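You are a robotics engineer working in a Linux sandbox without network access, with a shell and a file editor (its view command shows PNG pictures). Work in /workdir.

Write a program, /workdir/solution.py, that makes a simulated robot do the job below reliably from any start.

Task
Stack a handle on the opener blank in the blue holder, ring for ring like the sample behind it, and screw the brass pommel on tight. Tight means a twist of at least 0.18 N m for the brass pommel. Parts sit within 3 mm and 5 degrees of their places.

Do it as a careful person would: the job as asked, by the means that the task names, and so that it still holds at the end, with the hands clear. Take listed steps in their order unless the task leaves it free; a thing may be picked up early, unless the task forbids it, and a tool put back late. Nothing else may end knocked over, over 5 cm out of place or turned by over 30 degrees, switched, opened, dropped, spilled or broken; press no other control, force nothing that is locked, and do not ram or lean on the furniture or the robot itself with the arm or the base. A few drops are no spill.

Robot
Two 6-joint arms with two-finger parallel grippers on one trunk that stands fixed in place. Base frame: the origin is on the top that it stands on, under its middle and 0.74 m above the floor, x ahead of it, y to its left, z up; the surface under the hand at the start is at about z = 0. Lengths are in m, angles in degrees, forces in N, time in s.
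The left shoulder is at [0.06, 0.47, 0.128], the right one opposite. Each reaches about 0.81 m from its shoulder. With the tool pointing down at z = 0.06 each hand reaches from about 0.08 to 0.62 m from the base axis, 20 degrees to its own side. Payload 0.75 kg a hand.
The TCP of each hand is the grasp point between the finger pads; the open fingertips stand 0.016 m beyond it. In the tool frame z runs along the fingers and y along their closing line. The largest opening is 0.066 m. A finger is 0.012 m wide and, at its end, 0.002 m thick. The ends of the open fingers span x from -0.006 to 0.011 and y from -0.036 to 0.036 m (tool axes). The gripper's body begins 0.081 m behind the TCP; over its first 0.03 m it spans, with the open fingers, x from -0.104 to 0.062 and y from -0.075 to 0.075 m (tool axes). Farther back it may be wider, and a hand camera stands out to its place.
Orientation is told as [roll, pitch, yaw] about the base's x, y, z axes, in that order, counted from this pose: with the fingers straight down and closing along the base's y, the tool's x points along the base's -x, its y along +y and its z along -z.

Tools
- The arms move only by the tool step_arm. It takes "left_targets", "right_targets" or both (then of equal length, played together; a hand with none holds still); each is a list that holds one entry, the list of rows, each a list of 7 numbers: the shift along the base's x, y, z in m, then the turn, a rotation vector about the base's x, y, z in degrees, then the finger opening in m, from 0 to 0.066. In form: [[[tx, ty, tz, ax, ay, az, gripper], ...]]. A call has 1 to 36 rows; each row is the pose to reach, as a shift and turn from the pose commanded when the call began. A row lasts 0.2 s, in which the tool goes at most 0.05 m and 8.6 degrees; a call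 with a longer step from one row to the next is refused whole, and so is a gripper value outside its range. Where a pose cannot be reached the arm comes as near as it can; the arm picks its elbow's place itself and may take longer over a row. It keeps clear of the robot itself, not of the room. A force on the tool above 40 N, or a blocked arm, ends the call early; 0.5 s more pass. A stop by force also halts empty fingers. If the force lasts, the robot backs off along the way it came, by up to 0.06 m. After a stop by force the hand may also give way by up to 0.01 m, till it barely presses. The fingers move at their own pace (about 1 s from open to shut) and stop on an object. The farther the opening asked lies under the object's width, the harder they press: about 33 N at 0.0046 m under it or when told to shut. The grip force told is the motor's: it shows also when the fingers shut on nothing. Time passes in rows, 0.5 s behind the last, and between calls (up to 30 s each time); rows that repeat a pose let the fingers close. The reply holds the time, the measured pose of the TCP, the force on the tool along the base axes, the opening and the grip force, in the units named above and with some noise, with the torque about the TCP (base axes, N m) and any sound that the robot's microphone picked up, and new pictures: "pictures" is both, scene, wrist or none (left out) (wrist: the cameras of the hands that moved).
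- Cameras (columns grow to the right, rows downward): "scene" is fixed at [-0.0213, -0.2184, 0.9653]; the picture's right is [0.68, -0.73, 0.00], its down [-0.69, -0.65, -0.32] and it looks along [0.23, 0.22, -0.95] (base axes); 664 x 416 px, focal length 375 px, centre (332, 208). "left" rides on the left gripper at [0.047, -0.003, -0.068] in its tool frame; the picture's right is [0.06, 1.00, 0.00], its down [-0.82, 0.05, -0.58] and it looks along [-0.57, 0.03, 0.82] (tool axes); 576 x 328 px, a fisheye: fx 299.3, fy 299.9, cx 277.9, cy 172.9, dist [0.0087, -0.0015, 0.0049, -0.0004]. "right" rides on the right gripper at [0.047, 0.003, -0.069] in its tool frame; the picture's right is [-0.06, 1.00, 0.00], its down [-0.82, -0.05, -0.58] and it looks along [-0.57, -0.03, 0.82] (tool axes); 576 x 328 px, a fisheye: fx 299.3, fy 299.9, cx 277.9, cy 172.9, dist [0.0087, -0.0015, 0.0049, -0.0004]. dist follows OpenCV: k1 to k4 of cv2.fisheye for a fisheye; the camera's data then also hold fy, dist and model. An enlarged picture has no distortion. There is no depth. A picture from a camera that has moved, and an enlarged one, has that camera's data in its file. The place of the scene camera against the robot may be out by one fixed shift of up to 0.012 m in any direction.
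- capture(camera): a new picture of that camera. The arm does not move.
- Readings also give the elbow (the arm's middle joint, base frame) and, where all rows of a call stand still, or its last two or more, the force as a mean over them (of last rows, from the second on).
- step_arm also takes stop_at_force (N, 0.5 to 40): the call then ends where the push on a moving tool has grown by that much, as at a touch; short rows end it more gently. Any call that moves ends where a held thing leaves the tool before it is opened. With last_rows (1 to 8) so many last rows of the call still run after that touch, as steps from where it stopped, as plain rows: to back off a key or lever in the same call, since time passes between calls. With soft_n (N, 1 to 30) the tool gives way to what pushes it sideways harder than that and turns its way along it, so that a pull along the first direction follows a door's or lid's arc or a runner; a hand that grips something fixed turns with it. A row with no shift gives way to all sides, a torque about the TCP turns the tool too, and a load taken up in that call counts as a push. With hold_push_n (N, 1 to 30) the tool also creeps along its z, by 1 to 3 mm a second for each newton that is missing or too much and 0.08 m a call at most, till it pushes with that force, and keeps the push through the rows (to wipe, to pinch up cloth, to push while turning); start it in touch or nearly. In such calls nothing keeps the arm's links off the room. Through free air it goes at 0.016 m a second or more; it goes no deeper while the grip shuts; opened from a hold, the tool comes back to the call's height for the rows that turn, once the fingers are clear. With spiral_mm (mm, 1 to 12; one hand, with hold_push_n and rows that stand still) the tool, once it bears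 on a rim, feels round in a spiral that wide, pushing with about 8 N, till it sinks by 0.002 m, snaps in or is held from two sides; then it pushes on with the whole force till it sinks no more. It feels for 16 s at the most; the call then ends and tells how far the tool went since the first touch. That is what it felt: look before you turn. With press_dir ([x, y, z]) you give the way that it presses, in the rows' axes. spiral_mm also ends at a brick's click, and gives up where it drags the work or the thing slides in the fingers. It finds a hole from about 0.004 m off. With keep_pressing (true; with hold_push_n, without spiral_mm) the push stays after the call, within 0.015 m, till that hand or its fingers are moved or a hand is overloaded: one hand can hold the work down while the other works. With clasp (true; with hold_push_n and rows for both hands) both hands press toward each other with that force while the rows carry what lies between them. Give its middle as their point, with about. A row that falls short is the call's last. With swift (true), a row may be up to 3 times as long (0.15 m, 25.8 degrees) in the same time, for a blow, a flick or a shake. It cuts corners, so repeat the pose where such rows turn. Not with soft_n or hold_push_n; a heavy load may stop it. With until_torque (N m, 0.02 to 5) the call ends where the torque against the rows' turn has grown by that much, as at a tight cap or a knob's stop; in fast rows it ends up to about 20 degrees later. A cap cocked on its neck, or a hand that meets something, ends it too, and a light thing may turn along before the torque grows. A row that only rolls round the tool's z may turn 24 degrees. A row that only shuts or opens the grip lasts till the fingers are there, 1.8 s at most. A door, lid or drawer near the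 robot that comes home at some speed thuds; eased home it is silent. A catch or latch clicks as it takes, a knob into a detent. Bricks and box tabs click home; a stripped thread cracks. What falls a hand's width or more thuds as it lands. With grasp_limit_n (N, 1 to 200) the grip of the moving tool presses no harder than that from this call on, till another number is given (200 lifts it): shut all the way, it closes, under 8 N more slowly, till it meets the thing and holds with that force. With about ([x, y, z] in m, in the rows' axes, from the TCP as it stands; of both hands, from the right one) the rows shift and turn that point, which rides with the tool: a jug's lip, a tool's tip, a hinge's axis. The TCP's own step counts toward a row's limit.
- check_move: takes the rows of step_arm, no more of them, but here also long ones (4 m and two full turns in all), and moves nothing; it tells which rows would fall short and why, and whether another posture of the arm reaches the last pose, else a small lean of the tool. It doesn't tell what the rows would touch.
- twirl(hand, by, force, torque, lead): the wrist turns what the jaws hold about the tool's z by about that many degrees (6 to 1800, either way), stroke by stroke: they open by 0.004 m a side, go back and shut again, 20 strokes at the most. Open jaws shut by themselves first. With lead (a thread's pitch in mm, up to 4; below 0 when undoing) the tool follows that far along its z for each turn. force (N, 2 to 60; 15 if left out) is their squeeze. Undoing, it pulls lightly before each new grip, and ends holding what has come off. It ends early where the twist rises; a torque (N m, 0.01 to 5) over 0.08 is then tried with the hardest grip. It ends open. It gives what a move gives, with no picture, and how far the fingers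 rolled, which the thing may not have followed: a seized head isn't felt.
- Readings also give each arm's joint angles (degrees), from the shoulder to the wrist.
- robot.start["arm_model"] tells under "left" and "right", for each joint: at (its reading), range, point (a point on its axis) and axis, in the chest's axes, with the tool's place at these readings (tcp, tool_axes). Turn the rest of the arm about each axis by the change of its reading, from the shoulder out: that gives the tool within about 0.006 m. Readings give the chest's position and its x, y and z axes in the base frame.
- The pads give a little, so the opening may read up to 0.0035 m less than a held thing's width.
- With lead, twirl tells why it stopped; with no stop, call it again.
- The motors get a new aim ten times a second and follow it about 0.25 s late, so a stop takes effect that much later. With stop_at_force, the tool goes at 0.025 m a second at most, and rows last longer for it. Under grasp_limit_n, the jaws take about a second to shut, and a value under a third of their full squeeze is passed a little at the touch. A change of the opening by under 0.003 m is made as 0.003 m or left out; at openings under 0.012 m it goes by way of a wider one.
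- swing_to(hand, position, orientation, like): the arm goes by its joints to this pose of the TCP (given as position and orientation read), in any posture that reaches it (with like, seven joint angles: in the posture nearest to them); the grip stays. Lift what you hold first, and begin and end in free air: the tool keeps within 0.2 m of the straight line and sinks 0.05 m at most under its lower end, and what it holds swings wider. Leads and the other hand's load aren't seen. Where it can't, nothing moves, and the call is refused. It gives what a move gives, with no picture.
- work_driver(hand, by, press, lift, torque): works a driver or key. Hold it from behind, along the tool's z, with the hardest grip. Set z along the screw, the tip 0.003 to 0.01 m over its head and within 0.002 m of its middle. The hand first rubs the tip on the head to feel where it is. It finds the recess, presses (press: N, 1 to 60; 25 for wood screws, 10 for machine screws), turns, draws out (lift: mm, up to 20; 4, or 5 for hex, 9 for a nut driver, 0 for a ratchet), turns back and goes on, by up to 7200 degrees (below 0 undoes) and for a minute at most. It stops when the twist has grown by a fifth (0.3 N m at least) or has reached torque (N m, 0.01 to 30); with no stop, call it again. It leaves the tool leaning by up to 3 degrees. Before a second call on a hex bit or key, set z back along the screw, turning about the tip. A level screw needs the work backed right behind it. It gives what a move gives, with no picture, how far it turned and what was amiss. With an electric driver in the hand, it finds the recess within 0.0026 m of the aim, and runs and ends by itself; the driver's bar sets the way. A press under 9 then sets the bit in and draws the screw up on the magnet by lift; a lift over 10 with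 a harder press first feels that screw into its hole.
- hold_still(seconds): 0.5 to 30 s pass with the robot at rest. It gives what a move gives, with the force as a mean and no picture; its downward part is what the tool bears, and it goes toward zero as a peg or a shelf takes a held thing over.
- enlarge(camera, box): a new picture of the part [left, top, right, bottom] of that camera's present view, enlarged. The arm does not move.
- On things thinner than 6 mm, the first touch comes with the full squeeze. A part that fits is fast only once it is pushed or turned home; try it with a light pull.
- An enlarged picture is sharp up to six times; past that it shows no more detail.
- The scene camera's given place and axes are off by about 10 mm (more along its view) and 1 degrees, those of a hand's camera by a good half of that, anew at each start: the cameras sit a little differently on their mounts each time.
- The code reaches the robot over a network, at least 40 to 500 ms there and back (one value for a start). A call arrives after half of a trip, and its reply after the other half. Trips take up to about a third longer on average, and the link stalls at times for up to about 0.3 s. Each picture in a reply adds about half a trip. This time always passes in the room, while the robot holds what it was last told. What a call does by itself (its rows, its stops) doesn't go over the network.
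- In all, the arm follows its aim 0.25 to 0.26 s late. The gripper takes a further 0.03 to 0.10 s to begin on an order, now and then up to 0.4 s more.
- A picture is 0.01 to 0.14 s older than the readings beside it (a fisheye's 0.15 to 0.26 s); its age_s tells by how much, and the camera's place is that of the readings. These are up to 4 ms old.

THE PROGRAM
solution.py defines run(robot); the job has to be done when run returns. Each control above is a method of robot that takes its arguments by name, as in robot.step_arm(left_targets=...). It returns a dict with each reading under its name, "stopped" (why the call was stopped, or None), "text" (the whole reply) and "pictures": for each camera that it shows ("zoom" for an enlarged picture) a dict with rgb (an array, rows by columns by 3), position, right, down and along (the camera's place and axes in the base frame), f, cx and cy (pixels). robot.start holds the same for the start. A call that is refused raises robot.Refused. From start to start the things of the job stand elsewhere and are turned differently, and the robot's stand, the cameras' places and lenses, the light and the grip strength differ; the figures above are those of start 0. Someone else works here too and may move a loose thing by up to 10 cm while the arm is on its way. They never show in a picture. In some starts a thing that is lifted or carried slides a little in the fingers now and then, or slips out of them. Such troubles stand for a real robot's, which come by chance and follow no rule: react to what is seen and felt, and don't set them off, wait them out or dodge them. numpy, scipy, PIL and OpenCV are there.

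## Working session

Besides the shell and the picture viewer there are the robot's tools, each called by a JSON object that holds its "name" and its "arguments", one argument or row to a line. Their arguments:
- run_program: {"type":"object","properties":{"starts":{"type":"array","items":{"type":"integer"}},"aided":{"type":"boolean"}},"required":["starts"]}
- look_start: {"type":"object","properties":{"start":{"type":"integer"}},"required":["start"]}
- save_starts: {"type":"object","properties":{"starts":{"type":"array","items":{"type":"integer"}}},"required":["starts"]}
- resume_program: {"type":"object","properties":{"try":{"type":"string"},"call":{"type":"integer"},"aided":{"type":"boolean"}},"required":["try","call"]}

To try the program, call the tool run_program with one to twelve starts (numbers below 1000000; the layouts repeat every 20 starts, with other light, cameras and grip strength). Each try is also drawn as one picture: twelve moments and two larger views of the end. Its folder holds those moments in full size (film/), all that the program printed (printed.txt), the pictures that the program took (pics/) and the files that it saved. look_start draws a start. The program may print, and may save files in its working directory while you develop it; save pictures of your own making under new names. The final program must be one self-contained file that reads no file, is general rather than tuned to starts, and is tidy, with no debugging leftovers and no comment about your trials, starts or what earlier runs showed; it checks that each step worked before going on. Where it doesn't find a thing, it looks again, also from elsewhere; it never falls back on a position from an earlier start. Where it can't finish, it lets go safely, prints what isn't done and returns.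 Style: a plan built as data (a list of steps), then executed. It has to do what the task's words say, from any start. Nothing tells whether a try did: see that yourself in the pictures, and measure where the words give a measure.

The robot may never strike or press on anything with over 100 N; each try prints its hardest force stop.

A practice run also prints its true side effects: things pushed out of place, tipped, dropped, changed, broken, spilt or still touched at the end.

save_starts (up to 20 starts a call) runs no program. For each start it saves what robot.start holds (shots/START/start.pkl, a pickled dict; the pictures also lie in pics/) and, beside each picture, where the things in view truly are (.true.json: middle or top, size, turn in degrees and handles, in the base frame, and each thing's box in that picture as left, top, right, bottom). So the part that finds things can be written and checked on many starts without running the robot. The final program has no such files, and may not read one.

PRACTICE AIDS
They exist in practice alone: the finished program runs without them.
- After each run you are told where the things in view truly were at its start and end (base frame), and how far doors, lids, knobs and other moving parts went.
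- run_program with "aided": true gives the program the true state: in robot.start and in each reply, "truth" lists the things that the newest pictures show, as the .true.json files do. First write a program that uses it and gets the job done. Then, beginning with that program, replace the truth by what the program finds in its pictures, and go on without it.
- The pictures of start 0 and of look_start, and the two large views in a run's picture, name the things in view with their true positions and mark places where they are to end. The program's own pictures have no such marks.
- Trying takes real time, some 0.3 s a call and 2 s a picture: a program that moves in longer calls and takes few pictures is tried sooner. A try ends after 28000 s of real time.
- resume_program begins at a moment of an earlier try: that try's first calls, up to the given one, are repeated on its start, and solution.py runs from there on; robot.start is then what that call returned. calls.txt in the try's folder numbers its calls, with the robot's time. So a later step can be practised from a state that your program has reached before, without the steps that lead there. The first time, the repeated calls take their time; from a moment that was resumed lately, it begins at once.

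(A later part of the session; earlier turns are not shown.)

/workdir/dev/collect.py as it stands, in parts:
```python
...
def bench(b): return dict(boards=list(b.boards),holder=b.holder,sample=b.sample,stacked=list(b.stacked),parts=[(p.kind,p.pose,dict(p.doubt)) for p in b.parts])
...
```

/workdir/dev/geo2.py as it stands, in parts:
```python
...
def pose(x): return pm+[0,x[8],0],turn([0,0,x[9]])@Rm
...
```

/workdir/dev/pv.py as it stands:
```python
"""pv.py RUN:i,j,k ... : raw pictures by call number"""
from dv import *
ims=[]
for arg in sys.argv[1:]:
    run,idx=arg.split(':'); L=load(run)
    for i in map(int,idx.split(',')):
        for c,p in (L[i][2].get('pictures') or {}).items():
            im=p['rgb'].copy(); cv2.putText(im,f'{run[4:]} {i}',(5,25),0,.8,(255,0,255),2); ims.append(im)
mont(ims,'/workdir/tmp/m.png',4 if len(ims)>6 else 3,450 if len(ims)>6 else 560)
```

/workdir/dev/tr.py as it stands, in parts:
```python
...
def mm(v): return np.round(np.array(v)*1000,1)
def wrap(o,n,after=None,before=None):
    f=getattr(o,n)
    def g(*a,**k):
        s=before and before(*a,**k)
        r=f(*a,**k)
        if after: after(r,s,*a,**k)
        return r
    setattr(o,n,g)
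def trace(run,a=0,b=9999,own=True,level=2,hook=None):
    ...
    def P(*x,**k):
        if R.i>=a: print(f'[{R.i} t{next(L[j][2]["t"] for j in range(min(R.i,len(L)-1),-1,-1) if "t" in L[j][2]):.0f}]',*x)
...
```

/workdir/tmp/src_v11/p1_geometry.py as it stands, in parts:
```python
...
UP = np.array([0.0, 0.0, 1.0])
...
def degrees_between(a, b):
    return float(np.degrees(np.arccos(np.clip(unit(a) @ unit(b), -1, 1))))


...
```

{"name": "run_program", "arguments": {
  "starts": [41,43,21,23,57,59,60,62,64,65,66,75]
}}

```text
start 41: the program ran to its end; ended at 776 s after 438 calls; force stops 0; side effects: none; picture: runs/036_start41/film.png
truly, at the start (base frame, m): brass ferrule middle [0.192, 0.234, 0.023], turned -57.0 degrees; black spacer middle [0.011, -0.136, 0.02], turned -84.0 degrees; red spacer middle [0.175, 0.154, 0.02], turned -57.0 degrees; white spacer middle [0.081, -0.246, 0.02], turned -84.0 degrees; leather washer middle [0.209, 0.314, 0.022], turned -57.0 degrees; leather washer middle [0.023, -0.251, 0.022], turned -84.0 degrees; copper ring middle [0.112, 0.251, 0.02], turned -57.0 degrees; maple sleeve middle [0.165, 0.028, 0.01], turned 125.0 degrees; copper ring middle [0.069, -0.13, 0.02], turned -84.0 degrees; leather washer middle [0.272, 0.217, 0.022], turned -57.0 degrees; leather washer middle [0.127, -0.124, 0.022], turned -84.0 degrees; white spacer middle [0.017, -0.194, 0.02], turned -84.0 degrees; blue spacer middle [0.16, 0.283, 0.02], turned -57.0 degrees; black spacer middle [0.241, 0.266, 0.02], turned -57.0 degrees; brass pommel middle [0.075, -0.188, 0.026], turned -84.0 degrees; left ring board middle [0.192, 0.234, 0.011], turned -57.0 degrees
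truly, at the end (base frame, m): brass ferrule middle [0.1, 0.05, 0.082], turned -27.0 degrees; black spacer middle [0.1, 0.05, 0.18], turned -123.0 degrees; red spacer middle [0.1, 0.05, 0.094], turned -24.0 degrees; white spacer middle [0.1, 0.05, 0.17], turned -107.0 degrees; leather washer middle [0.1, 0.05, 0.154], turned -46.0 degrees; leather washer middle [0.1, 0.05, 0.115], turned -123.0 degrees; copper ring middle [0.1, 0.05, 0.147], turned -16.0 degrees; maple sleeve middle [0.1, 0.05, 0.135], turned -146.0 degrees; copper ring middle [0.1, 0.05, 0.122], turned -109.0 degrees; leather washer middle [0.1, 0.05, 0.163], turned -41.0 degrees; leather washer middle [0.1, 0.05, 0.106], turned -97.0 degrees; white spacer middle [0.1, 0.05, 0.099], turned -122.0 degrees; blue spacer middle [0.1, 0.05, 0.175], turned -32.0 degrees; black spacer middle [0.1, 0.05, 0.089], turned -42.0 degrees; brass pommel middle [0.1, 0.05, 0.192], turned 24.0 degrees; yellow spacer middle [0.138, -0.242, 0.02], turned -84.0 degrees
stack ring 14 (black spacer): no black spacer is found within reach
stack ring 14 (black spacer): the black spacer doesn't keep its place
stack ring 14 (black spacer): the black spacer isn't where it was
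tighten the pommel: the twist rose to only 0.16 N m
The handle is stacked and its pommel is tight; the wrist read 0.30 N m.

start 43: the program ran to its end; ended at 657 s after 371 calls; force stops 0; side effects: none; picture: runs/036_start43/film.png
truly, at the start (base frame, m): brass ferrule middle [0.221, 0.128, 0.023], turned -68.0 degrees; black spacer middle [0.248, -0.211, 0.02], turned -112.0 degrees; red spacer middle [0.188, 0.052, 0.02], turned -68.0 degrees; white spacer middle [0.258, -0.34, 0.02], turned -112.0 degrees; leather washer middle [0.253, 0.203, 0.022], turned -68.0 degrees; leather washer middle [0.205, -0.319, 0.022], turned -112.0 degrees; copper ring middle [0.145, 0.16, 0.02], turned -68.0 degrees; maple sleeve middle [0.297, -0.022, 0.01], turned 79.0 degrees; copper ring middle [0.302, -0.233, 0.02], turned -112.0 degrees; leather washer middle [0.296, 0.095, 0.022], turned -68.0 degrees; leather washer middle [0.356, -0.254, 0.022], turned -112.0 degrees; white spacer middle [0.226, -0.265, 0.02], turned -112.0 degrees; blue spacer middle [0.199, 0.182, 0.02], turned -68.0 degrees; black spacer middle [0.275, 0.149, 0.02], turned -68.0 degrees; brass pommel middle [0.254, -0.387, 0.009], turned 82.0 degrees; opener blank middle [0.3, -0.1, 0.1], turned -90.0 degrees
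truly, at the end (base frame, m): brass ferrule middle [0.3, -0.101, 0.082], turned -78.0 degrees; black spacer middle [0.3, -0.1, 0.089], turned -129.0 degrees; red spacer middle [0.3, -0.101, 0.094], turned -111.0 degrees; white spacer middle [0.3, -0.1, 0.17], turned -37.0 degrees; leather washer middle [0.3, -0.1, 0.154], turned -91.0 degrees; leather washer middle [0.3, -0.101, 0.106], turned -59.0 degrees; copper ring middle [0.3, -0.101, 0.147], turned -71.0 degrees; maple sleeve middle [0.3, -0.101, 0.135], turned 158.0 degrees; copper ring middle [0.3, -0.101, 0.122], turned -49.0 degrees; leather washer middle [0.3, -0.1, 0.163], turned -92.0 degrees; leather washer middle [0.3, -0.101, 0.115], turned -35.0 degrees; white spacer middle [0.3, -0.101, 0.099], turned -59.0 degrees; blue spacer middle [0.3, -0.1, 0.175], turned -83.0 degrees; black spacer middle [0.3, -0.1, 0.18], turned -91.0 degrees; brass pommel middle [0.3, -0.1, 0.192], turned 0.0 degrees; yellow spacer middle [0.312, -0.365, 0.02], turned -111.0 degrees
stack ring 7 (copper ring): the copper ring doesn't show on the stack
tighten the pommel: the twist rose to only 0.17 N m
The handle is stacked and its pommel is tight; the wrist read 0.29 N m.

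start 21: the program ran to its end; ended at 660 s after 392 calls; force stops 0; side effects: none; picture: runs/036_start21/film.png
truly, at the start (base frame, m): brass ferrule middle [0.192, 0.234, 0.023], turned -57.0 degrees; black spacer middle [0.011, -0.136, 0.02], turned -84.0 degrees; red spacer middle [0.175, 0.154, 0.02], turned -57.0 degrees; white spacer middle [0.081, -0.246, 0.02], turned -84.0 degrees; leather washer middle [0.209, 0.314, 0.022], turned -57.0 degrees; leather washer middle [0.023, -0.251, 0.022], turned -84.0 degrees; copper ring middle [0.112, 0.251, 0.02], turned -57.0 degrees; maple sleeve middle [0.165, 0.028, 0.01], turned 125.0 degrees; copper ring middle [0.069, -0.13, 0.02], turned -84.0 degrees; leather washer middle [0.272, 0.217, 0.022], turned -57.0 degrees; leather washer middle [0.127, -0.124, 0.022], turned -84.0 degrees; white spacer middle [0.017, -0.194, 0.02], turned -84.0 degrees; blue spacer middle [0.16, 0.283, 0.02], turned -57.0 degrees; black spacer middle [0.241, 0.266, 0.02], turned -57.0 degrees; brass pommel middle [0.075, -0.188, 0.026], turned -84.0 degrees; left ring board middle [0.192, 0.234, 0.011], turned -57.0 degrees
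truly, at the end (base frame, m): brass ferrule middle [0.1, 0.05, 0.082], turned -29.0 degrees; black spacer middle [0.1, 0.05, 0.18], turned -121.0 degrees; red spacer middle [0.1, 0.05, 0.094], turned -97.0 degrees; white spacer middle [0.1, 0.05, 0.17], turned -106.0 degrees; leather washer middle [0.1, 0.05, 0.115], turned -47.0 degrees; leather washer middle [0.1, 0.05, 0.163], turned -125.0 degrees; copper ring middle [0.1, 0.05, 0.122], turned -17.0 degrees; maple sleeve middle [0.1, 0.05, 0.135], turned -147.0 degrees; copper ring middle [0.1, 0.05, 0.147], turned -28.0 degrees; leather washer middle [0.1, 0.05, 0.154], turned -44.0 degrees; leather washer middle [0.1, 0.05, 0.106], turned -98.0 degrees; white spacer middle [0.1, 0.05, 0.099], turned -124.0 degrees; blue spacer middle [0.1, 0.05, 0.175], turned -31.0 degrees; black spacer middle [0.1, 0.05, 0.089], turned -46.0 degrees; brass pommel middle [0.1, 0.05, 0.192], turned 44.0 degrees; left ring board middle [0.19, 0.235, 0.011], turned -57.0 degrees
The handle is stacked and its pommel is tight; the wrist read 0.31 N m.

start 23: the program ran to its end; ended at 661 s after 363 calls; force stops 0; side effects: none; picture: runs/036_start23/film.png
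truly, at the start (base frame, m): brass ferrule middle [0.221, 0.128, 0.023], turned -68.0 degrees; black spacer middle [0.248, -0.211, 0.02], turned -112.0 degrees; red spacer middle [0.188, 0.052, 0.02], turned -68.0 degrees; white spacer middle [0.258, -0.34, 0.02], turned -112.0 degrees; leather washer middle [0.253, 0.203, 0.022], turned -68.0 degrees; leather washer middle [0.205, -0.319, 0.022], turned -112.0 degrees; copper ring middle [0.145, 0.16, 0.02], turned -68.0 degrees; maple sleeve middle [0.297, -0.022, 0.01], turned 79.0 degrees; copper ring middle [0.302, -0.233, 0.02], turned -112.0 degrees; leather washer middle [0.296, 0.095, 0.022], turned -68.0 degrees; leather washer middle [0.356, -0.254, 0.022], turned -112.0 degrees; white spacer middle [0.226, -0.265, 0.02], turned -112.0 degrees; blue spacer middle [0.199, 0.182, 0.02], turned -68.0 degrees; black spacer middle [0.275, 0.149, 0.02], turned -68.0 degrees; brass pommel middle [0.254, -0.387, 0.009], turned 82.0 degrees; opener blank middle [0.3, -0.1, 0.1], turned -90.0 degrees
truly, at the end (base frame, m): brass ferrule middle [0.3, -0.1, 0.082], turned -77.0 degrees; black spacer middle [0.3, -0.1, 0.089], turned -127.0 degrees; red spacer middle [0.3, -0.1, 0.094], turned -111.0 degrees; white spacer middle [0.3, -0.1, 0.17], turned -36.0 degrees; leather washer middle [0.3, -0.1, 0.154], turned -90.0 degrees; leather washer middle [0.3, -0.1, 0.106], turned -50.0 degrees; copper ring middle [0.3, -0.1, 0.147], turned -69.0 degrees; maple sleeve middle [0.3, -0.1, 0.135], turned -153.0 degrees; copper ring middle [0.3, -0.1, 0.122], turned -48.0 degrees; leather washer middle [0.3, -0.1, 0.163], turned -96.0 degrees; leather washer middle [0.3, -0.1, 0.115], turned -37.0 degrees; white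 spacer middle [0.3, -0.1, 0.099], turned -58.0 degrees; blue spacer middle [0.3, -0.1, 0.175], turned -65.0 degrees; black spacer middle [0.3, -0.1, 0.18], turned -90.0 degrees; brass pommel middle [0.3, -0.1, 0.192], turned -178.0 degrees; yellow spacer middle [0.31, -0.365, 0.02], turned -112.0 degrees
start the pommel on the rod: the fingers didn't get down to the brass pommel
The handle is stacked and its pommel is tight; the wrist read 0.31 N m.

start 57: the program ran to its end; ended at 552 s after 353 calls; force stops 0; side effects: none; picture: runs/036_start57/film.png
truly, at the start (base frame, m): brass ferrule middle [0.293, 0.323, 0.023], turned -125.0 degrees; black spacer middle [0.225, 0.0, 0.02], turned -98.0 degrees; red spacer middle [0.212, 0.309, 0.02], turned -125.0 degrees; white spacer middle [0.265, -0.123, 0.02], turned -98.0 degrees; leather washer middle [0.373, 0.338, 0.022], turned -125.0 degrees; leather washer middle [0.208, -0.114, 0.022], turned -98.0 degrees; copper ring middle [0.278, 0.404, 0.02], turned -125.0 degrees; maple sleeve middle [0.313, -0.218, 0.01], turned -171.0 degrees; copper ring middle [0.282, -0.008, 0.02], turned -98.0 degrees; leather washer middle [0.307, 0.243, 0.022], turned -125.0 degrees; leather washer middle [0.34, -0.016, 0.022], turned -98.0 degrees; white spacer middle [0.217, -0.057, 0.02], turned -98.0 degrees; blue spacer middle [0.326, 0.371, 0.02], turned -125.0 degrees; black spacer middle [0.34, 0.29, 0.02], turned -125.0 degrees; brass pommel middle [0.274, -0.065, 0.026], turned -98.0 degrees; green spacer middle [0.245, 0.356, 0.02], turned -125.0 degrees
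truly, at the end (base frame, m): brass ferrule middle [0.25, 0.1, 0.082], turned -114.0 degrees; black spacer middle [0.25, 0.1, 0.18], turned -159.0 degrees; red spacer middle [0.25, 0.1, 0.094], turned -101.0 degrees; white spacer middle [0.25, 0.1, 0.099], turned -110.0 degrees; leather washer middle [0.25, 0.1, 0.154], turned -131.0 degrees; leather washer middle [0.25, 0.1, 0.106], turned -110.0 degrees; copper ring middle [0.25, 0.1, 0.122], turned -98.0 degrees; maple sleeve middle [0.25, 0.1, 0.135], turned -107.0 degrees; copper ring middle [0.25, 0.1, 0.147], turned -111.0 degrees; leather washer middle [0.25, 0.1, 0.115], turned -113.0 degrees; leather washer middle [0.25, 0.1, 0.163], turned -53.0 degrees; white spacer middle [0.25, 0.1, 0.17], turned -116.0 degrees; blue spacer middle [0.25, 0.1, 0.175], turned -125.0 degrees; black spacer middle [0.25, 0.1, 0.089], turned -121.0 degrees; brass pommel middle [0.25, 0.1, 0.192], turned 68.0 degrees; green spacer middle [0.245, 0.358, 0.02], turned -125.0 degrees
The handle is stacked and its pommel is tight; the wrist read 0.28 N m.

start 59: the program ran to its end; ended at 559 s after 348 calls; force stops 0; side effects: none; picture: runs/036_start59/film.png
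truly, at the start (base frame, m): brass ferrule middle [0.11, 0.187, 0.023], turned -116.0 degrees; black spacer middle [0.094, -0.13, 0.02], turned -95.0 degrees; red spacer middle [0.033, 0.159, 0.02], turned -116.0 degrees; white spacer middle [0.141, -0.251, 0.02], turned -95.0 degrees; leather washer middle [0.188, 0.214, 0.022], turned -116.0 degrees; leather washer middle [0.083, -0.246, 0.022], turned -95.0 degrees; copper ring middle [0.083, 0.264, 0.02], turned -116.0 degrees; maple sleeve middle [0.386, -0.015, 0.01], turned 72.0 degrees; copper ring middle [0.152, -0.136, 0.02], turned -95.0 degrees; leather washer middle [0.137, 0.109, 0.022], turned -116.0 degrees; leather washer middle [0.21, -0.141, 0.022], turned -95.0 degrees; white spacer middle [0.089, -0.188, 0.02], turned -95.0 degrees; blue spacer middle [0.135, 0.239, 0.02], turned -116.0 degrees; black spacer middle [0.162, 0.162, 0.02], turned -116.0 degrees; brass pommel middle [0.158, -0.175, 0.018], turned 161.0 degrees; yellow spacer middle [0.199, -0.257, 0.02], turned -95.0 degrees
truly, at the end (base frame, m): brass ferrule middle [0.2, 0.0, 0.082], turned -65.0 degrees; black spacer middle [0.2, 0.0, 0.18], turned -131.0 degrees; red spacer middle [0.2, 0.0, 0.094], turned -49.0 degrees; white spacer middle [0.2, 0.0, 0.17], turned -112.0 degrees; leather washer middle [0.2, 0.0, 0.163], turned -76.0 degrees; leather washer middle [0.2, 0.0, 0.106], turned -132.0 degrees; copper ring middle [0.2, 0.0, 0.147], turned -58.0 degrees; maple sleeve middle [0.2, 0.0, 0.135], turned 164.0 degrees; copper ring middle [0.2, 0.0, 0.122], turned -119.0 degrees; leather washer middle [0.2, 0.0, 0.154], turned -64.0 degrees; leather washer middle [0.2, 0.0, 0.115], turned -108.0 degrees; white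 spacer middle [0.2, 0.0, 0.099], turned -130.0 degrees; blue spacer middle [0.2, 0.0, 0.175], turned -74.0 degrees; black spacer middle [0.2, 0.0, 0.089], turned -73.0 degrees; brass pommel middle [0.2, 0.0, 0.192], turned -65.0 degrees; yellow spacer middle [0.2, -0.256, 0.02], turned -96.0 degrees
stack ring 7 (copper ring): the copper ring doesn't show on the stack
The handle is stacked and its pommel is tight; the wrist read 0.29 N m.

start 60: the program ran to its end; ended at 673 s after 351 calls; force stops 0; side effects: none; picture: runs/036_start60/film.png
truly, at the start (base frame, m): brass ferrule middle [0.398, 0.182, 0.023], turned -57.0 degrees; black spacer middle [0.1, -0.171, 0.02], turned -80.0 degrees; red spacer middle [0.381, 0.102, 0.02], turned -57.0 degrees; white spacer middle [0.177, -0.275, 0.02], turned -80.0 degrees; leather washer middle [0.416, 0.262, 0.022], turned -57.0 degrees; leather washer middle [0.12, -0.285, 0.022], turned -80.0 degrees; copper ring middle [0.318, 0.2, 0.02], turned -57.0 degrees; maple sleeve middle [0.263, -0.173, 0.01], turned 102.0 degrees; copper ring middle [0.157, -0.161, 0.02], turned -80.0 degrees; leather washer middle [0.478, 0.164, 0.022], turned -57.0 degrees; leather washer middle [0.214, -0.151, 0.022], turned -80.0 degrees; white spacer middle [0.11, -0.228, 0.02], turned -80.0 degrees; blue spacer middle [0.367, 0.231, 0.02], turned -57.0 degrees; black spacer middle [0.447, 0.213, 0.02], turned -57.0 degrees; brass pommel middle [0.155, -0.233, 0.022], turned 95.0 degrees; green spacer middle [0.349, 0.151, 0.02], turned -57.0 degrees
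truly, at the end (base frame, m): brass ferrule middle [0.25, 0.0, 0.082], turned -37.0 degrees; black spacer middle [0.25, 0.0, 0.089], turned -113.0 degrees; red spacer middle [0.25, 0.0, 0.094], turned -37.0 degrees; white spacer middle [0.25, 0.0, 0.17], turned -75.0 degrees; leather washer middle [0.25, 0.0, 0.154], turned -41.0 degrees; leather washer middle [0.25, 0.0, 0.115], turned -108.0 degrees; copper ring middle [0.25, 0.0, 0.147], turned -29.0 degrees; maple sleeve middle [0.25, 0.0, 0.135], turned -162.0 degrees; copper ring middle [0.25, 0.0, 0.122], turned -108.0 degrees; leather washer middle [0.25, 0.0, 0.163], turned -30.0 degrees; leather washer middle [0.25, 0.0, 0.106], turned -98.0 degrees; white spacer middle [0.25, 0.0, 0.099], turned -50.0 degrees; blue spacer middle [0.25, 0.0, 0.175], turned -38.0 degrees; black spacer middle [0.25, 0.0, 0.18], turned -41.0 degrees; brass pommel middle [0.25, 0.0, 0.192], turned -135.0 degrees; yellow spacer middle [0.233, -0.266, 0.02], turned -80.0 degrees
stack ring 7 (copper ring): the copper ring doesn't show on the stack
The handle is stacked and its pommel is tight; the wrist read 0.29 N m.

start 62: the program ran to its end; ended at 661 s after 350 calls; force stops 0; side effects: none; picture: runs/036_start62/film.png
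truly, at the start (base frame, m): brass ferrule middle [0.105, 0.188, 0.023], turned -88.0 degrees; black spacer middle [0.104, -0.165, 0.02], turned -89.0 degrees; red spacer middle [0.049, 0.127, 0.02], turned -88.0 degrees; white spacer middle [0.164, -0.28, 0.02], turned -89.0 degrees; leather washer middle [0.161, 0.248, 0.022], turned -88.0 degrees; leather washer middle [0.106, -0.281, 0.022], turned -89.0 degrees; copper ring middle [0.045, 0.243, 0.02], turned -88.0 degrees; maple sleeve middle [0.077, -0.035, 0.01], turned -89.0 degrees; copper ring middle [0.162, -0.164, 0.02], turned -89.0 degrees; leather washer middle [0.165, 0.132, 0.022], turned -88.0 degrees; leather washer middle [0.22, -0.163, 0.022], turned -89.0 degrees; white spacer middle [0.105, -0.223, 0.02], turned -89.0 degrees; blue spacer middle [0.103, 0.245, 0.02], turned -88.0 degrees; black spacer middle [0.163, 0.19, 0.02], turned -88.0 degrees; brass pommel middle [0.167, -0.251, 0.018], turned 70.0 degrees; yellow spacer middle [0.222, -0.279, 0.02], turned -89.0 degrees
truly, at the end (base frame, m): brass ferrule middle [0.2, 0.0, 0.082], turned -25.0 degrees; black spacer middle [0.2, 0.0, 0.18], turned -53.0 degrees; red spacer middle [0.2, 0.0, 0.094], turned -21.0 degrees; white spacer middle [0.2, 0.0, 0.17], turned -103.0 degrees; leather washer middle [0.2, 0.0, 0.154], turned -49.0 degrees; leather washer middle [0.2, 0.0, 0.106], turned -52.0 degrees; copper ring middle [0.2, 0.0, 0.147], turned -19.0 degrees; maple sleeve middle [0.2, 0.0, 0.135], turned -52.0 degrees; copper ring middle [0.2, 0.0, 0.122], turned -111.0 degrees; leather washer middle [0.2, 0.0, 0.163], turned -24.0 degrees; leather washer middle [0.2, 0.0, 0.115], turned -103.0 degrees; white spacer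 middle [0.2, 0.0, 0.099], turned -117.0 degrees; blue spacer middle [0.2, 0.0, 0.175], turned -34.0 degrees; black spacer middle [0.2, 0.0, 0.089], turned -51.0 degrees; brass pommel middle [0.2, 0.0, 0.192], turned 139.0 degrees; yellow spacer middle [0.221, -0.279, 0.02], turned -89.0 degrees
stack ring 8 (maple sleeve): the maple sleeve isn't where it was
The handle is stacked and its pommel is tight; the wrist read 0.30 N m.

start 64: the program ran to its end; ended at 668 s after 374 calls; force stops 0; side effects: none; picture: runs/036_start64/film.png
truly, at the start (base frame, m): brass ferrule middle [0.299, 0.268, 0.023], turned -55.0 degrees; black spacer middle [0.213, -0.143, 0.02], turned -70.0 degrees; red spacer middle [0.285, 0.187, 0.02], turned -55.0 degrees; white spacer middle [0.308, -0.232, 0.02], turned -70.0 degrees; leather washer middle [0.313, 0.349, 0.022], turned -55.0 degrees; leather washer middle [0.254, -0.252, 0.022], turned -70.0 degrees; copper ring middle [0.218, 0.282, 0.02], turned -55.0 degrees; maple sleeve middle [0.46, 0.147, 0.01], turned 1.0 degrees; copper ring middle [0.268, -0.123, 0.02], turned -70.0 degrees; leather washer middle [0.38, 0.254, 0.022], turned -55.0 degrees; leather washer middle [0.322, -0.103, 0.022], turned -70.0 degrees; white spacer middle [0.233, -0.198, 0.02], turned -70.0 degrees; blue spacer middle [0.266, 0.315, 0.02], turned -55.0 degrees; black spacer middle [0.347, 0.302, 0.02], turned -55.0 degrees; brass pommel middle [0.308, -0.259, 0.018], turned 18.0 degrees; left ring board middle [0.299, 0.268, 0.011], turned -55.0 degrees
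truly, at the end (base frame, m): brass ferrule middle [0.3, 0.05, 0.082], turned -28.0 degrees; black spacer middle [0.3, 0.05, 0.18], turned -89.0 degrees; red spacer middle [0.3, 0.05, 0.094], turned -10.0 degrees; white spacer middle [0.3, 0.05, 0.17], turned 72.0 degrees; leather washer middle [0.3, 0.05, 0.154], turned -36.0 degrees; leather washer middle [0.3, 0.05, 0.106], turned 7.0 degrees; copper ring middle [0.3, 0.05, 0.122], turned -14.0 degrees; maple sleeve middle [0.3, 0.05, 0.135], turned -9.0 degrees; copper ring middle [0.3, 0.05, 0.147], turned -85.0 degrees; leather washer middle [0.3, 0.05, 0.115], turned -29.0 degrees; leather washer middle [0.3, 0.05, 0.163], turned -84.0 degrees; white spacer middle [0.3, 0.05, 0.099], turned -81.0 degrees; blue spacer middle [0.3, 0.05, 0.175], turned -30.0 degrees; black spacer middle [0.3, 0.05, 0.089], turned -29.0 degrees; brass pommel middle [0.3, 0.05, 0.192], turned -174.0 degrees; left ring board middle [0.298, 0.269, 0.011], turned -55.0 degrees
tighten the pommel: the twist rose to only 0.13 N m
The handle is stacked and its pommel is tight; the wrist read 0.28 N m.

start 65: the program ran to its end; ended at 520 s after 349 calls; force stops 0; side effects: none; picture: runs/036_start65/film.png
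truly, at the start (base frame, m): brass ferrule middle [0.3, 0.21, 0.023], turned -95.0 degrees; black spacer middle [0.194, -0.187, 0.02], turned -59.0 degrees; red spacer middle [0.237, 0.157, 0.02], turned -95.0 degrees; white spacer middle [0.303, -0.257, 0.02], turned -59.0 degrees; leather washer middle [0.363, 0.263, 0.022], turned -95.0 degrees; leather washer middle [0.253, -0.287, 0.022], turned -59.0 degrees; copper ring middle [0.247, 0.272, 0.02], turned -95.0 degrees; maple sleeve middle [0.32, -0.017, 0.01], turned -174.0 degrees; copper ring middle [0.244, -0.158, 0.02], turned -59.0 degrees; leather washer middle [0.353, 0.147, 0.022], turned -95.0 degrees; leather washer middle [0.294, -0.128, 0.022], turned -59.0 degrees; white spacer middle [0.224, -0.237, 0.02], turned -59.0 degrees; blue spacer middle [0.305, 0.268, 0.02], turned -95.0 degrees; black spacer middle [0.358, 0.205, 0.02], turned -95.0 degrees; brass pommel middle [0.276, -0.185, 0.018], turned 122.0 degrees; green spacer middle [0.242, 0.215, 0.02], turned -95.0 degrees
truly, at the end (base frame, m): brass ferrule middle [0.25, 0.0, 0.082], turned -71.0 degrees; black spacer middle [0.25, 0.0, 0.18], turned -8.0 degrees; red spacer middle [0.25, 0.0, 0.094], turned -48.0 degrees; white spacer middle [0.25, 0.0, 0.17], turned 16.0 degrees; leather washer middle [0.25, 0.0, 0.115], turned -68.0 degrees; leather washer middle [0.25, 0.0, 0.106], turned 11.0 degrees; copper ring middle [0.25, 0.0, 0.122], turned -77.0 degrees; maple sleeve middle [0.25, 0.0, 0.135], turned 133.0 degrees; copper ring middle [0.25, 0.0, 0.147], turned -76.0 degrees; leather washer middle [0.25, 0.0, 0.163], turned -67.0 degrees; leather washer middle [0.25, 0.0, 0.154], turned -70.0 degrees; white spacer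 middle [0.25, 0.0, 0.099], turned -69.0 degrees; blue spacer middle [0.25, 0.0, 0.175], turned -70.0 degrees; black spacer middle [0.25, 0.0, 0.089], turned -69.0 degrees; brass pommel middle [0.25, 0.0, 0.192], turned -140.0 degrees; yellow spacer middle [0.354, -0.229, 0.02], turned -59.0 degrees
tighten the pommel: the twist rose to only 0.22 N m
The handle is stacked and its pommel is tight; the wrist read 0.29 N m.

start 66: the program ran to its end; ended at 696 s after 380 calls; force stops 0; side effects: none; picture: runs/036_start66/film.png
truly, at the start (base frame, m): brass ferrule middle [0.165, 0.173, 0.023], turned -100.0 degrees; black spacer middle [0.117, -0.127, 0.02], turned -120.0 degrees; red spacer middle [0.097, 0.127, 0.02], turned -100.0 degrees; white spacer middle [0.109, -0.256, 0.02], turned -120.0 degrees; leather washer middle [0.232, 0.22, 0.022], turned -100.0 degrees; leather washer middle [0.059, -0.227, 0.022], turned -120.0 degrees; copper ring middle [0.118, 0.241, 0.02], turned -100.0 degrees; maple sleeve middle [0.342, -0.193, 0.01], turned 171.0 degrees; copper ring middle [0.167, -0.156, 0.02], turned -120.0 degrees; leather washer middle [0.211, 0.106, 0.022], turned -100.0 degrees; leather washer middle [0.217, -0.185, 0.022], turned -120.0 degrees; white spacer middle [0.088, -0.177, 0.02], turned -120.0 degrees; blue spacer middle [0.175, 0.23, 0.02], turned -100.0 degrees; black spacer middle [0.222, 0.163, 0.02], turned -100.0 degrees; brass pommel middle [0.153, -0.191, 0.022], turned 121.0 degrees; yellow spacer middle [0.16, -0.285, 0.02], turned -120.0 degrees
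truly, at the end (base frame, m): brass ferrule middle [0.2, -0.05, 0.082], turned -54.0 degrees; black spacer middle [0.2, -0.05, 0.18], turned -153.0 degrees; red spacer middle [0.2, -0.05, 0.094], turned -44.0 degrees; white spacer middle [0.2, -0.05, 0.17], turned -151.0 degrees; leather washer middle [0.2, -0.05, 0.163], turned -79.0 degrees; leather washer middle [0.2, -0.05, 0.115], turned -123.0 degrees; copper ring middle [0.2, -0.05, 0.147], turned -51.0 degrees; maple sleeve middle [0.2, -0.05, 0.135], turned -50.0 degrees; copper ring middle [0.2, -0.05, 0.122], turned -71.0 degrees; leather washer middle [0.2, -0.05, 0.154], turned -21.0 degrees; leather washer middle [0.2, -0.05, 0.106], turned -129.0 degrees; white spacer middle [0.2, -0.05, 0.099], turned -155.0 degrees; blue spacer middle [0.2, -0.05, 0.175], turned -63.0 degrees; black spacer middle [0.2, -0.05, 0.089], turned -71.0 degrees; brass pommel middle [0.2, -0.05, 0.192], turned 168.0 degrees; yellow spacer middle [0.159, -0.287, 0.02], turned -120.0 degrees
The handle is stacked and its pommel is tight; the wrist read 0.33 N m.

start 75: the program ran to its end; ended at 569 s after 334 calls; force stops 0; side effects: none; picture: runs/036_start75/film.png
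truly, at the start (base frame, m): brass ferrule middle [0.136, 0.211, 0.023], turned -111.0 degrees; black spacer middle [0.169, -0.116, 0.02], turned -85.0 degrees; red spacer middle [0.061, 0.177, 0.02], turned -111.0 degrees; white spacer middle [0.237, -0.226, 0.02], turned -85.0 degrees; leather washer middle [0.21, 0.245, 0.022], turned -111.0 degrees; leather washer middle [0.179, -0.232, 0.022], turned -85.0 degrees; copper ring middle [0.102, 0.285, 0.02], turned -111.0 degrees; maple sleeve middle [0.144, 0.016, 0.01], turned 54.0 degrees; copper ring middle [0.227, -0.111, 0.02], turned -85.0 degrees; leather washer middle [0.17, 0.136, 0.022], turned -111.0 degrees; leather washer middle [0.284, -0.106, 0.022], turned -85.0 degrees; white spacer middle [0.174, -0.174, 0.02], turned -85.0 degrees; blue spacer middle [0.156, 0.265, 0.02], turned -111.0 degrees; black spacer middle [0.19, 0.19, 0.02], turned -111.0 degrees; brass pommel middle [0.232, -0.308, 0.009], turned 52.0 degrees; yellow spacer middle [0.295, -0.221, 0.02], turned -85.0 degrees
truly, at the end (base frame, m): brass ferrule middle [0.2, 0.0, 0.082], turned -65.0 degrees; black spacer middle [0.2, 0.0, 0.18], turned -109.0 degrees; red spacer middle [0.2, 0.0, 0.094], turned -50.0 degrees; white spacer middle [0.2, 0.0, 0.17], turned -87.0 degrees; leather washer middle [0.2, 0.0, 0.154], turned -78.0 degrees; leather washer middle [0.2, 0.0, 0.106], turned -98.0 degrees; copper ring middle [0.2, 0.0, 0.147], turned -116.0 degrees; maple sleeve middle [0.2, 0.0, 0.135], turned 64.0 degrees; copper ring middle [0.2, 0.0, 0.122], turned -101.0 degrees; leather washer middle [0.2, 0.0, 0.163], turned -74.0 degrees; leather washer middle [0.2, 0.0, 0.115], turned -91.0 degrees; white spacer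 middle [0.2, 0.0, 0.099], turned -106.0 degrees; blue spacer middle [0.2, 0.0, 0.175], turned -74.0 degrees; black spacer middle [0.2, 0.0, 0.089], turned -74.0 degrees; brass pommel middle [0.2, 0.0, 0.192], turned 148.0 degrees; yellow spacer middle [0.293, -0.224, 0.02], turned -85.0 degrees
The handle is stacked and its pommel is tight; the wrist read 0.28 N m.
```

```bash
cd /workdir/dev; export OMP_NUM_THREADS=1; (python collect.py 036_start41 036_start43 036_start59 036_start60 036_start21 036_start23 > ../tmp/c.txt 2>&1 &) ; python tr.py 036_start41 0 9999 1 > ../tmp/t41.txt; grep -n -B14 -A12 '!!' ../tmp/t41.txt | cut -c1-190 | head -90
```

```text
92-[230 t368] inspect r white spacer [  73.6 -244.    19.5] tilt 0 drift [ 4.2 -1.1  0.4]
93-[231 t370] settle True [-0.4  0.1  0.5]
94-[236 t378] load [ 4.6  0.4 11.7] [-0.34 -0.   -0.94] was [ 4.4 -0.  11.5] [-0.34  0.   -0.94]
95-[236 t378] tip [ 94.2  52.1 190.6]
96-[237 t381] settle True [-0.4 -0.2  0.3]
97-[239 t382] load [ 4.6  0.4 11.7] [-0.34 -0.   -0.94] was [ 4.6  0.4 11.7] [-0.34 -0.   -0.94]
98-[243 t387] PICK l blue spacer [156.4 282.   19.5] cost 0.00 tilt 20 mid [ 4. -0. 12.] tilts [20, 26, 32, 38, 45, 54, 63]
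99-[246 t394] inspect l blue spacer [156.4 282.   19.5] tilt 0 drift [0.7 6.4 0.9]
100-[248 t398] inspect l blue spacer [156.4 282.   19.5] tilt 0 drift [-0.4  4.9  1.9]
101-[249 t401] settle True [-0.4  0.2  0.4]
102-[254 t408] load [ 4.   0.9 11.7] [-0.33  0.01 -0.94] was [ 4.1 -0.  11.6] [-0.34  0.   -0.94]
103-[254 t408] tip [ 99.8  57.4 197.8]
104-[256 t411] settle True [-0.1  0.6  0.2]
105-[258 t413] load [ 4.   0.9 11.6] [-0.34  0.01 -0.94] was [ 4.   0.9 11.7] [-0.33  0.01 -0.94]
106:[262 t417] !! stack ring 14 (black spacer): no black spacer is found within reach
107-[262 t417] SEARCH ('black spacer',) {'thorough': True}
108-[264 t434] CLOSER [118.1  41.   10. ] black spacer
109-[267 t445] CLOSER [-4.  53.6 10. ] black spacer
110-[270 t455] CLOSER [119.2  65.   10. ] black spacer
111-[272 t460] PICK l black spacer [138.6 102.4  23.4] cost 1.01 tilt 47 mid [ 4. -0. 13.] tilts [20, 26, 32, 38, 45, 54, 63]
112-[274 t465] inspect l black spacer [114.  112.   19.1] tilt 50 drift [-0.   0.   1.9]
113-[276 t472] inspect l black spacer [133.7  93.4  18.7] tilt 66 drift [-0.   0.   1.9]
114-[278 t480] inspect l black spacer [119.7  88.1  34.9] tilt 90 drift [-0.   0.   1.9]
115-[281 t490] inspect l black spacer [136.2  75.7  26.6] tilt 64 drift [-0.   0.   1.9]
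116:[281 t490] !! stack ring 14 (black spacer): the black spacer doesn't keep its place
117-[281 t490] PICK l black spacer [136.2  75.7  26.6] cost 3.21 tilt 51 mid [ 4. -0. 14.] tilts [20, 26, 32, 38, 45, 54, 63]
118:[284 t503] !! stack ring 14 (black spacer): the black spacer isn't where it was
119-[284 t503] SEARCH ('black spacer',) {'thorough': True}
120-[286 t509] CLOSER [ 5.3 59.7 10. ] black spacer
121-[288 t513] CLOSER [119.1  55.6  10. ] black spacer
122-[288 t513] CLOSER [117.   33.6  10. ] black spacer
123-[294 t531] CLOSER [121.1  96.2  10. ] black spacer
124-[298 t541] CLOSER [103.3  84.7  10. ] black spacer
125-[309 t565] PICK r black spacer [   8.7 -132.8   19.5] cost 0.00 tilt 20 mid [ 4. -0. 12.] tilts [20, 26, 32, 38, 45, 54, 63]
126-[311 t569] inspect r black spacer [   8.7 -132.8   19.5] tilt 0 drift [-1.9 -2.9 -0.5]
127-[313 t572] inspect r black spacer [   8.7 -132.8   19.5] tilt 0 drift [-1.8 -3.  -0.5]
128-[314 t574] settle True [-0.4 -0.2  0.2]
129-[319 t582] load [ 4.4  0.4 10.8] [-0.33 -0.01 -0.94] was [ 3.9  0.  10.8] [-0.34 -0.   -0.94]
130-[319 t582] tip [ 94.5  52.3 191. ]
--
140-[345 t630] inspect l brass pommel [192.7 -10.1   9. ] tilt 0 drift [ 2.9 -0.2  7.6]
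141-[346 t633] settle True [1.  0.9 0.5]
142-[352 t644] load [0.5 0.9 9. ] [-0. -0. -1.] was [0.8 0.  8.8] [ 0. -0. -1.]
143-[352 t644] tip [ 97.8  55.7 199.2]
144-[354 t647] settle True [-0.3  0.5 -1.8]
145-[356 t649] load [0.5 0.8 8.9] [-0. -0. -1.] was [0.5 0.9 9. ] [-0. -0. -1.]
146-[362 t660] settle True [-0.1  0.2  0.2]
147-[368 t671] settle True [-1.1  0.6 -0.9]
148-[375 t683] settle True [ 0.3  0.1 -0.6]
149-[382 t695] settle True [0.  0.6 0.4]
150-[389 t709] settle True [-0.7  0.4 -1.1]
151-[394 t718] settle True [-0.9  0.3  0.8]
152-[402 t733] settle True [ 0.4  1.  -0.8]
153-[409 t742] settle True [-0.2 -0.1  0. ]
154:[416 t747] !! tighten the pommel: the twist rose to only 0.16 N m
155-[417 t748] settle True [-0.2  0.  -0.6]
156:[438 t776] !! The handle is stacked and its pommel is tight; the wrist read 0.30 N m.
```

```bash
cd /workdir/dev; export OMP_NUM_THREADS=1; cat > d26.py <<'E'
from tr import *
def hook(M,P):
    def before(J,kind,t):
        if kind=='black spacer' or M.R.i<30: P('parts',[(p.kind[:5],mm(p.pose[0]).round().tolist(),round(p.doubt[p.kind],1)) for p in J.bench.parts])
    wrap(M.Job,'next_grasp',None,before)
    wrap(M,'find_stray',lambda r,s,*a:r and P('stray',r.kind,mm(r.pose[0]),'tilt %.0f'%degrees_between(r.axis,UP),round(r.doubt[r.kind],1)))
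    wrap(M.Job,'note_parts',lambda r,s,J,*a:P('noted',[(p.kind[:5],mm(p.pose[0][:2]).round().tolist(),round(p.doubt[p.kind],1)) for p in J.bench.parts if p.pose[0][1]<0]))
import tr
buf=io.StringIO()
with contextlib.redirect_stdout(buf): trace('036_start41',0,312,level=0,hook=hook)
for l in buf.getvalue().splitlines():
    if any(k in l for k in('parts','stray','noted','!!','PICK r','black')): print(l[:420])
E
python d26.py; python pv.py 036_start41:264,272,274,276,278,281
```

```text
[6 t8] noted []
[10 t16] noted []
[13 t24] noted [('white', [80.0, -242.0], np.float64(2.4)), ('white', [18.0, -188.0], np.float64(1.3)), ('black', [14.0, -130.0], np.float64(5.4)), ('leath', [22.0, -246.0], np.float64(2.6)), ('leath', [130.0, -122.0], np.float64(-1.1)), ('yello', [138.0, -238.0], np.float64(0.9)), ('coppe', [72.0, -126.0], np.float64(-0.3)), ('brass', [76.0, -184.0], np.float64(6.4))]
[17 t32] noted [('white', [11.0, -190.0], np.float64(2.1)), ('white', [74.0, -244.0], np.float64(4.4)), ('black', [7.0, -132.0], np.float64(1.5)), ('yello', [132.0, -240.0], np.float64(2.1)), ('leath', [123.0, -123.0], np.float64(0.6)), ('coppe', [65.0, -128.0], np.float64(-0.9)), ('brass', [69.0, -185.0], np.float64(0.5)), ('leath', [16.0, -248.0], np.float64(1.0))]
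[23 t44] parts [('blue ', [156.0, 282.0, 20.0], np.float64(3.8)), ('green', [137.0, 202.0, 20.0], np.float64(0.6)), ('black', [236.0, 262.0, 20.0], np.float64(5.0)), ('red s', [167.0, 152.0, 20.0], np.float64(1.2)), ('leath', [266.0, 212.0, 22.0], np.float64(5.0)), ('coppe', [107.0, 252.0, 20.0], np.float64(2.0)), ('brass', [187.0, 232.0, 22.0], np.float64(-0.0)), ('leath', [206.0, 312.0, 22.0], np.float64(2.2)), ('b
[42 t76] parts [('blue ', [156.0, 282.0, 20.0], np.float64(3.8)), ('green', [137.0, 202.0, 20.0], np.float64(0.6)), ('black', [236.0, 262.0, 20.0], np.float64(5.0)), ('red s', [167.0, 152.0, 20.0], np.float64(1.2)), ('leath', [266.0, 212.0, 22.0], np.float64(5.0)), ('coppe', [107.0, 252.0, 20.0], np.float64(2.0)), ('leath', [206.0, 312.0, 22.0], np.float64(2.2)), ('brass', [174.0, 30.0, 9.0], np.float64(6.8)), ('whit
[42 t76] PICK l black spacer [236.3 262.4  19.5] cost 0.00 tilt 20 mid [ 4.  0. 12.] tilts [20, 26, 32, 38, 45, 54, 63]
[44 t79] inspect l black spacer [236.3 262.4  19.5] tilt 0 drift [0.4 8.8 2.2]
[46 t82] inspect l black spacer [236.3 262.4  19.5] tilt 0 drift [-0.5  7.1  2.6]
[77 t128] PICK r white spacer [  11.  -190.3   19.5] cost 0.00 tilt 20 mid [ 4.  0. 12.] tilts [20, 26, 32, 38, 45, 54, 63]
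[95 t159] PICK r leather washer [ 123.  -123.3   21.5] cost 0.00 tilt 20 mid [4. 0. 9.] tilts [20, 26, 32, 38, 45, 54, 63]
[112 t185] PICK r leather washer [  15.5 -248.3   21.5] cost 0.00 tilt 20 mid [4. 0. 9.] tilts [20, 26, 32, 38, 45, 54, 63]
[129 t212] PICK r copper ring [  65.  -128.    19.5] cost 0.00 tilt 20 mid [ 4.  0. 12.] tilts [20, 26, 32, 38, 45, 54, 63]
[150 t247] noted [('white', [74.0, -244.0], np.float64(4.4)), ('yello', [132.0, -240.0], np.float64(2.1)), ('brass', [69.0, -185.0], np.float64(0.5))]
[225 t357] PICK r white spacer [  73.6 -244.    19.5] cost 0.00 tilt 20 mid [ 4.  0. 12.] tilts [20, 26, 32, 38, 45, 54, 63]
[262 t417] parts [('green', [137.0, 202.0, 20.0], np.float64(0.6)), ('yello', [132.0, -240.0, 26.0], np.float64(2.1)), ('brass', [69.0, -185.0, 26.0], np.float64(0.5)), ('black', [117.0, 96.0, 2.0], np.float64(11.2))]
[262 t417] !! stack ring 14 (black spacer): no black spacer is found within reach
[262 t417] parts [('green', [137.0, 202.0, 20.0], np.float64(0.6)), ('yello', [132.0, -240.0, 26.0], np.float64(2.1)), ('brass', [69.0, -185.0, 26.0], np.float64(0.5))]
[262 t417] SEARCH ('black spacer',) {'thorough': True}
[264 t434] noted [('yello', [132.0, -240.0], np.float64(2.1)), ('brass', [69.0, -185.0], np.float64(0.5)), ('maple', [123.0, -98.0], np.float64(12.4))]
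[264 t434] CLOSER [118.1  41.   10. ] black spacer
[267 t445] CLOSER [-4.  53.6 10. ] black spacer
[270 t455] CLOSER [119.2  65.   10. ] black spacer
[272 t460] stray black spacer [138.6 102.4  23.4] tilt 56 4.8
[272 t460] PICK l black spacer [138.6 102.4  23.4] cost 1.01 tilt 47 mid [ 4. -0. 13.] tilts [20, 26, 32, 38, 45, 54, 63]
[274 t465] stray black spacer [114. 112.  21.] tilt 50 3.4
[274 t465] inspect l black spacer [114.  112.   19.1] tilt 50 drift [-0.   0.   1.9]
[276 t472] stray black spacer [133.7  93.4  20.6] tilt 66 2.1
[276 t472] inspect l black spacer [133.7  93.4  18.7] tilt 66 drift [-0.   0.   1.9]
[278 t480] stray black spacer [119.7  88.1  36.8] tilt 90 4.0
[278 t480] inspect l black spacer [119.7  88.1  34.9] tilt 90 drift [-0.   0.   1.9]
[281 t490] stray black spacer [136.2  75.7  28.5] tilt 64 3.0
[281 t490] inspect l black spacer [136.2  75.7  26.6] tilt 64 drift [-0.   0.   1.9]
[281 t490] !! stack ring 14 (black spacer): the black spacer doesn't keep its place
[281 t490] parts [('green', [137.0, 202.0, 20.0], np.float64(0.6)), ('yello', [132.0, -240.0, 26.0], np.float64(2.1)), ('brass', [69.0, -185.0, 26.0], np.float64(0.5)), ('maple', [123.0, -98.0, 19.0], np.float64(12.4)), ('black', [136.0, 76.0, 27.0], np.float64(3.0))]
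[281 t490] PICK l black spacer [136.2  75.7  26.6] cost 3.21 tilt 51 mid [ 4. -0. 14.] tilts [20, 26, 32, 38, 45, 54, 63]
[284 t503] !! stack ring 14 (black spacer): the black spacer isn't where it was
[284 t503] parts [('green', [137.0, 202.0, 20.0], np.float64(0.6)), ('yello', [132.0, -240.0, 26.0], np.float64(2.1)), ('brass', [69.0, -185.0, 26.0], np.float64(0.5)), ('maple', [123.0, -98.0, 19.0], np.float64(12.4))]
[284 t503] SEARCH ('black spacer',) {'thorough': True}
[286 t509] noted [('yello', [132.0, -240.0], np.float64(2.1)), ('brass', [69.0, -185.0], np.float64(0.5)), ('maple', [127.0, -98.0], np.float64(10.8))]
[286 t509] CLOSER [ 5.3 59.7 10. ] black spacer
[288 t513] CLOSER [119.1  55.6  10. ] black spacer
[288 t513] CLOSER [117.   33.6  10. ] black spacer
[294 t531] noted [('yello', [132.0, -240.0], np.float64(2.1)), ('brass', [69.0, -185.0], np.float64(0.5)), ('maple', [127.0, -98.0], np.float64(10.8))]
[294 t531] CLOSER [121.1  96.2  10. ] black spacer
[298 t541] noted [('yello', [132.0, -240.0], np.float64(2.1)), ('brass', [69.0, -185.0], np.float64(0.5)), ('maple', [127.0, -98.0], np.float64(10.8))]
[298 t541] CLOSER [103.3  84.7  10. ] black spacer
[302 t550] noted [('yello', [132.0, -240.0], np.float64(2.1)), ('brass', [69.0, -185.0], np.float64(0.5)), ('maple', [127.0, -98.0], np.float64(10.8))]
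[304 t553] noted [('yello', [132.0, -240.0], np.float64(2.1)), ('brass', [69.0, -185.0], np.float64(0.5)), ('maple', [127.0, -98.0], np.float64(10.8))]
[306 t556] noted [('yello', [132.0, -240.0], np.float64(2.1)), ('brass', [69.0, -185.0], np.float64(0.5)), ('maple', [127.0, -98.0], np.float64(10.8))]
[309 t565] noted [('black', [9.0, -133.0], np.float64(1.4)), ('yello', [136.0, -238.0], np.float64(2.3)), ('brass', [72.0, -186.0], np.float64(7.4))]
[309 t565] PICK r black spacer [   8.7 -132.8   19.5] cost 0.00 tilt 20 mid [ 4. -0. 12.] tilts [20, 26, 32, 38, 45, 54, 63]
[311 t569] inspect r black spacer [   8.7 -132.8   19.5] tilt 0 drift [-1.9 -2.9 -0.5]
```

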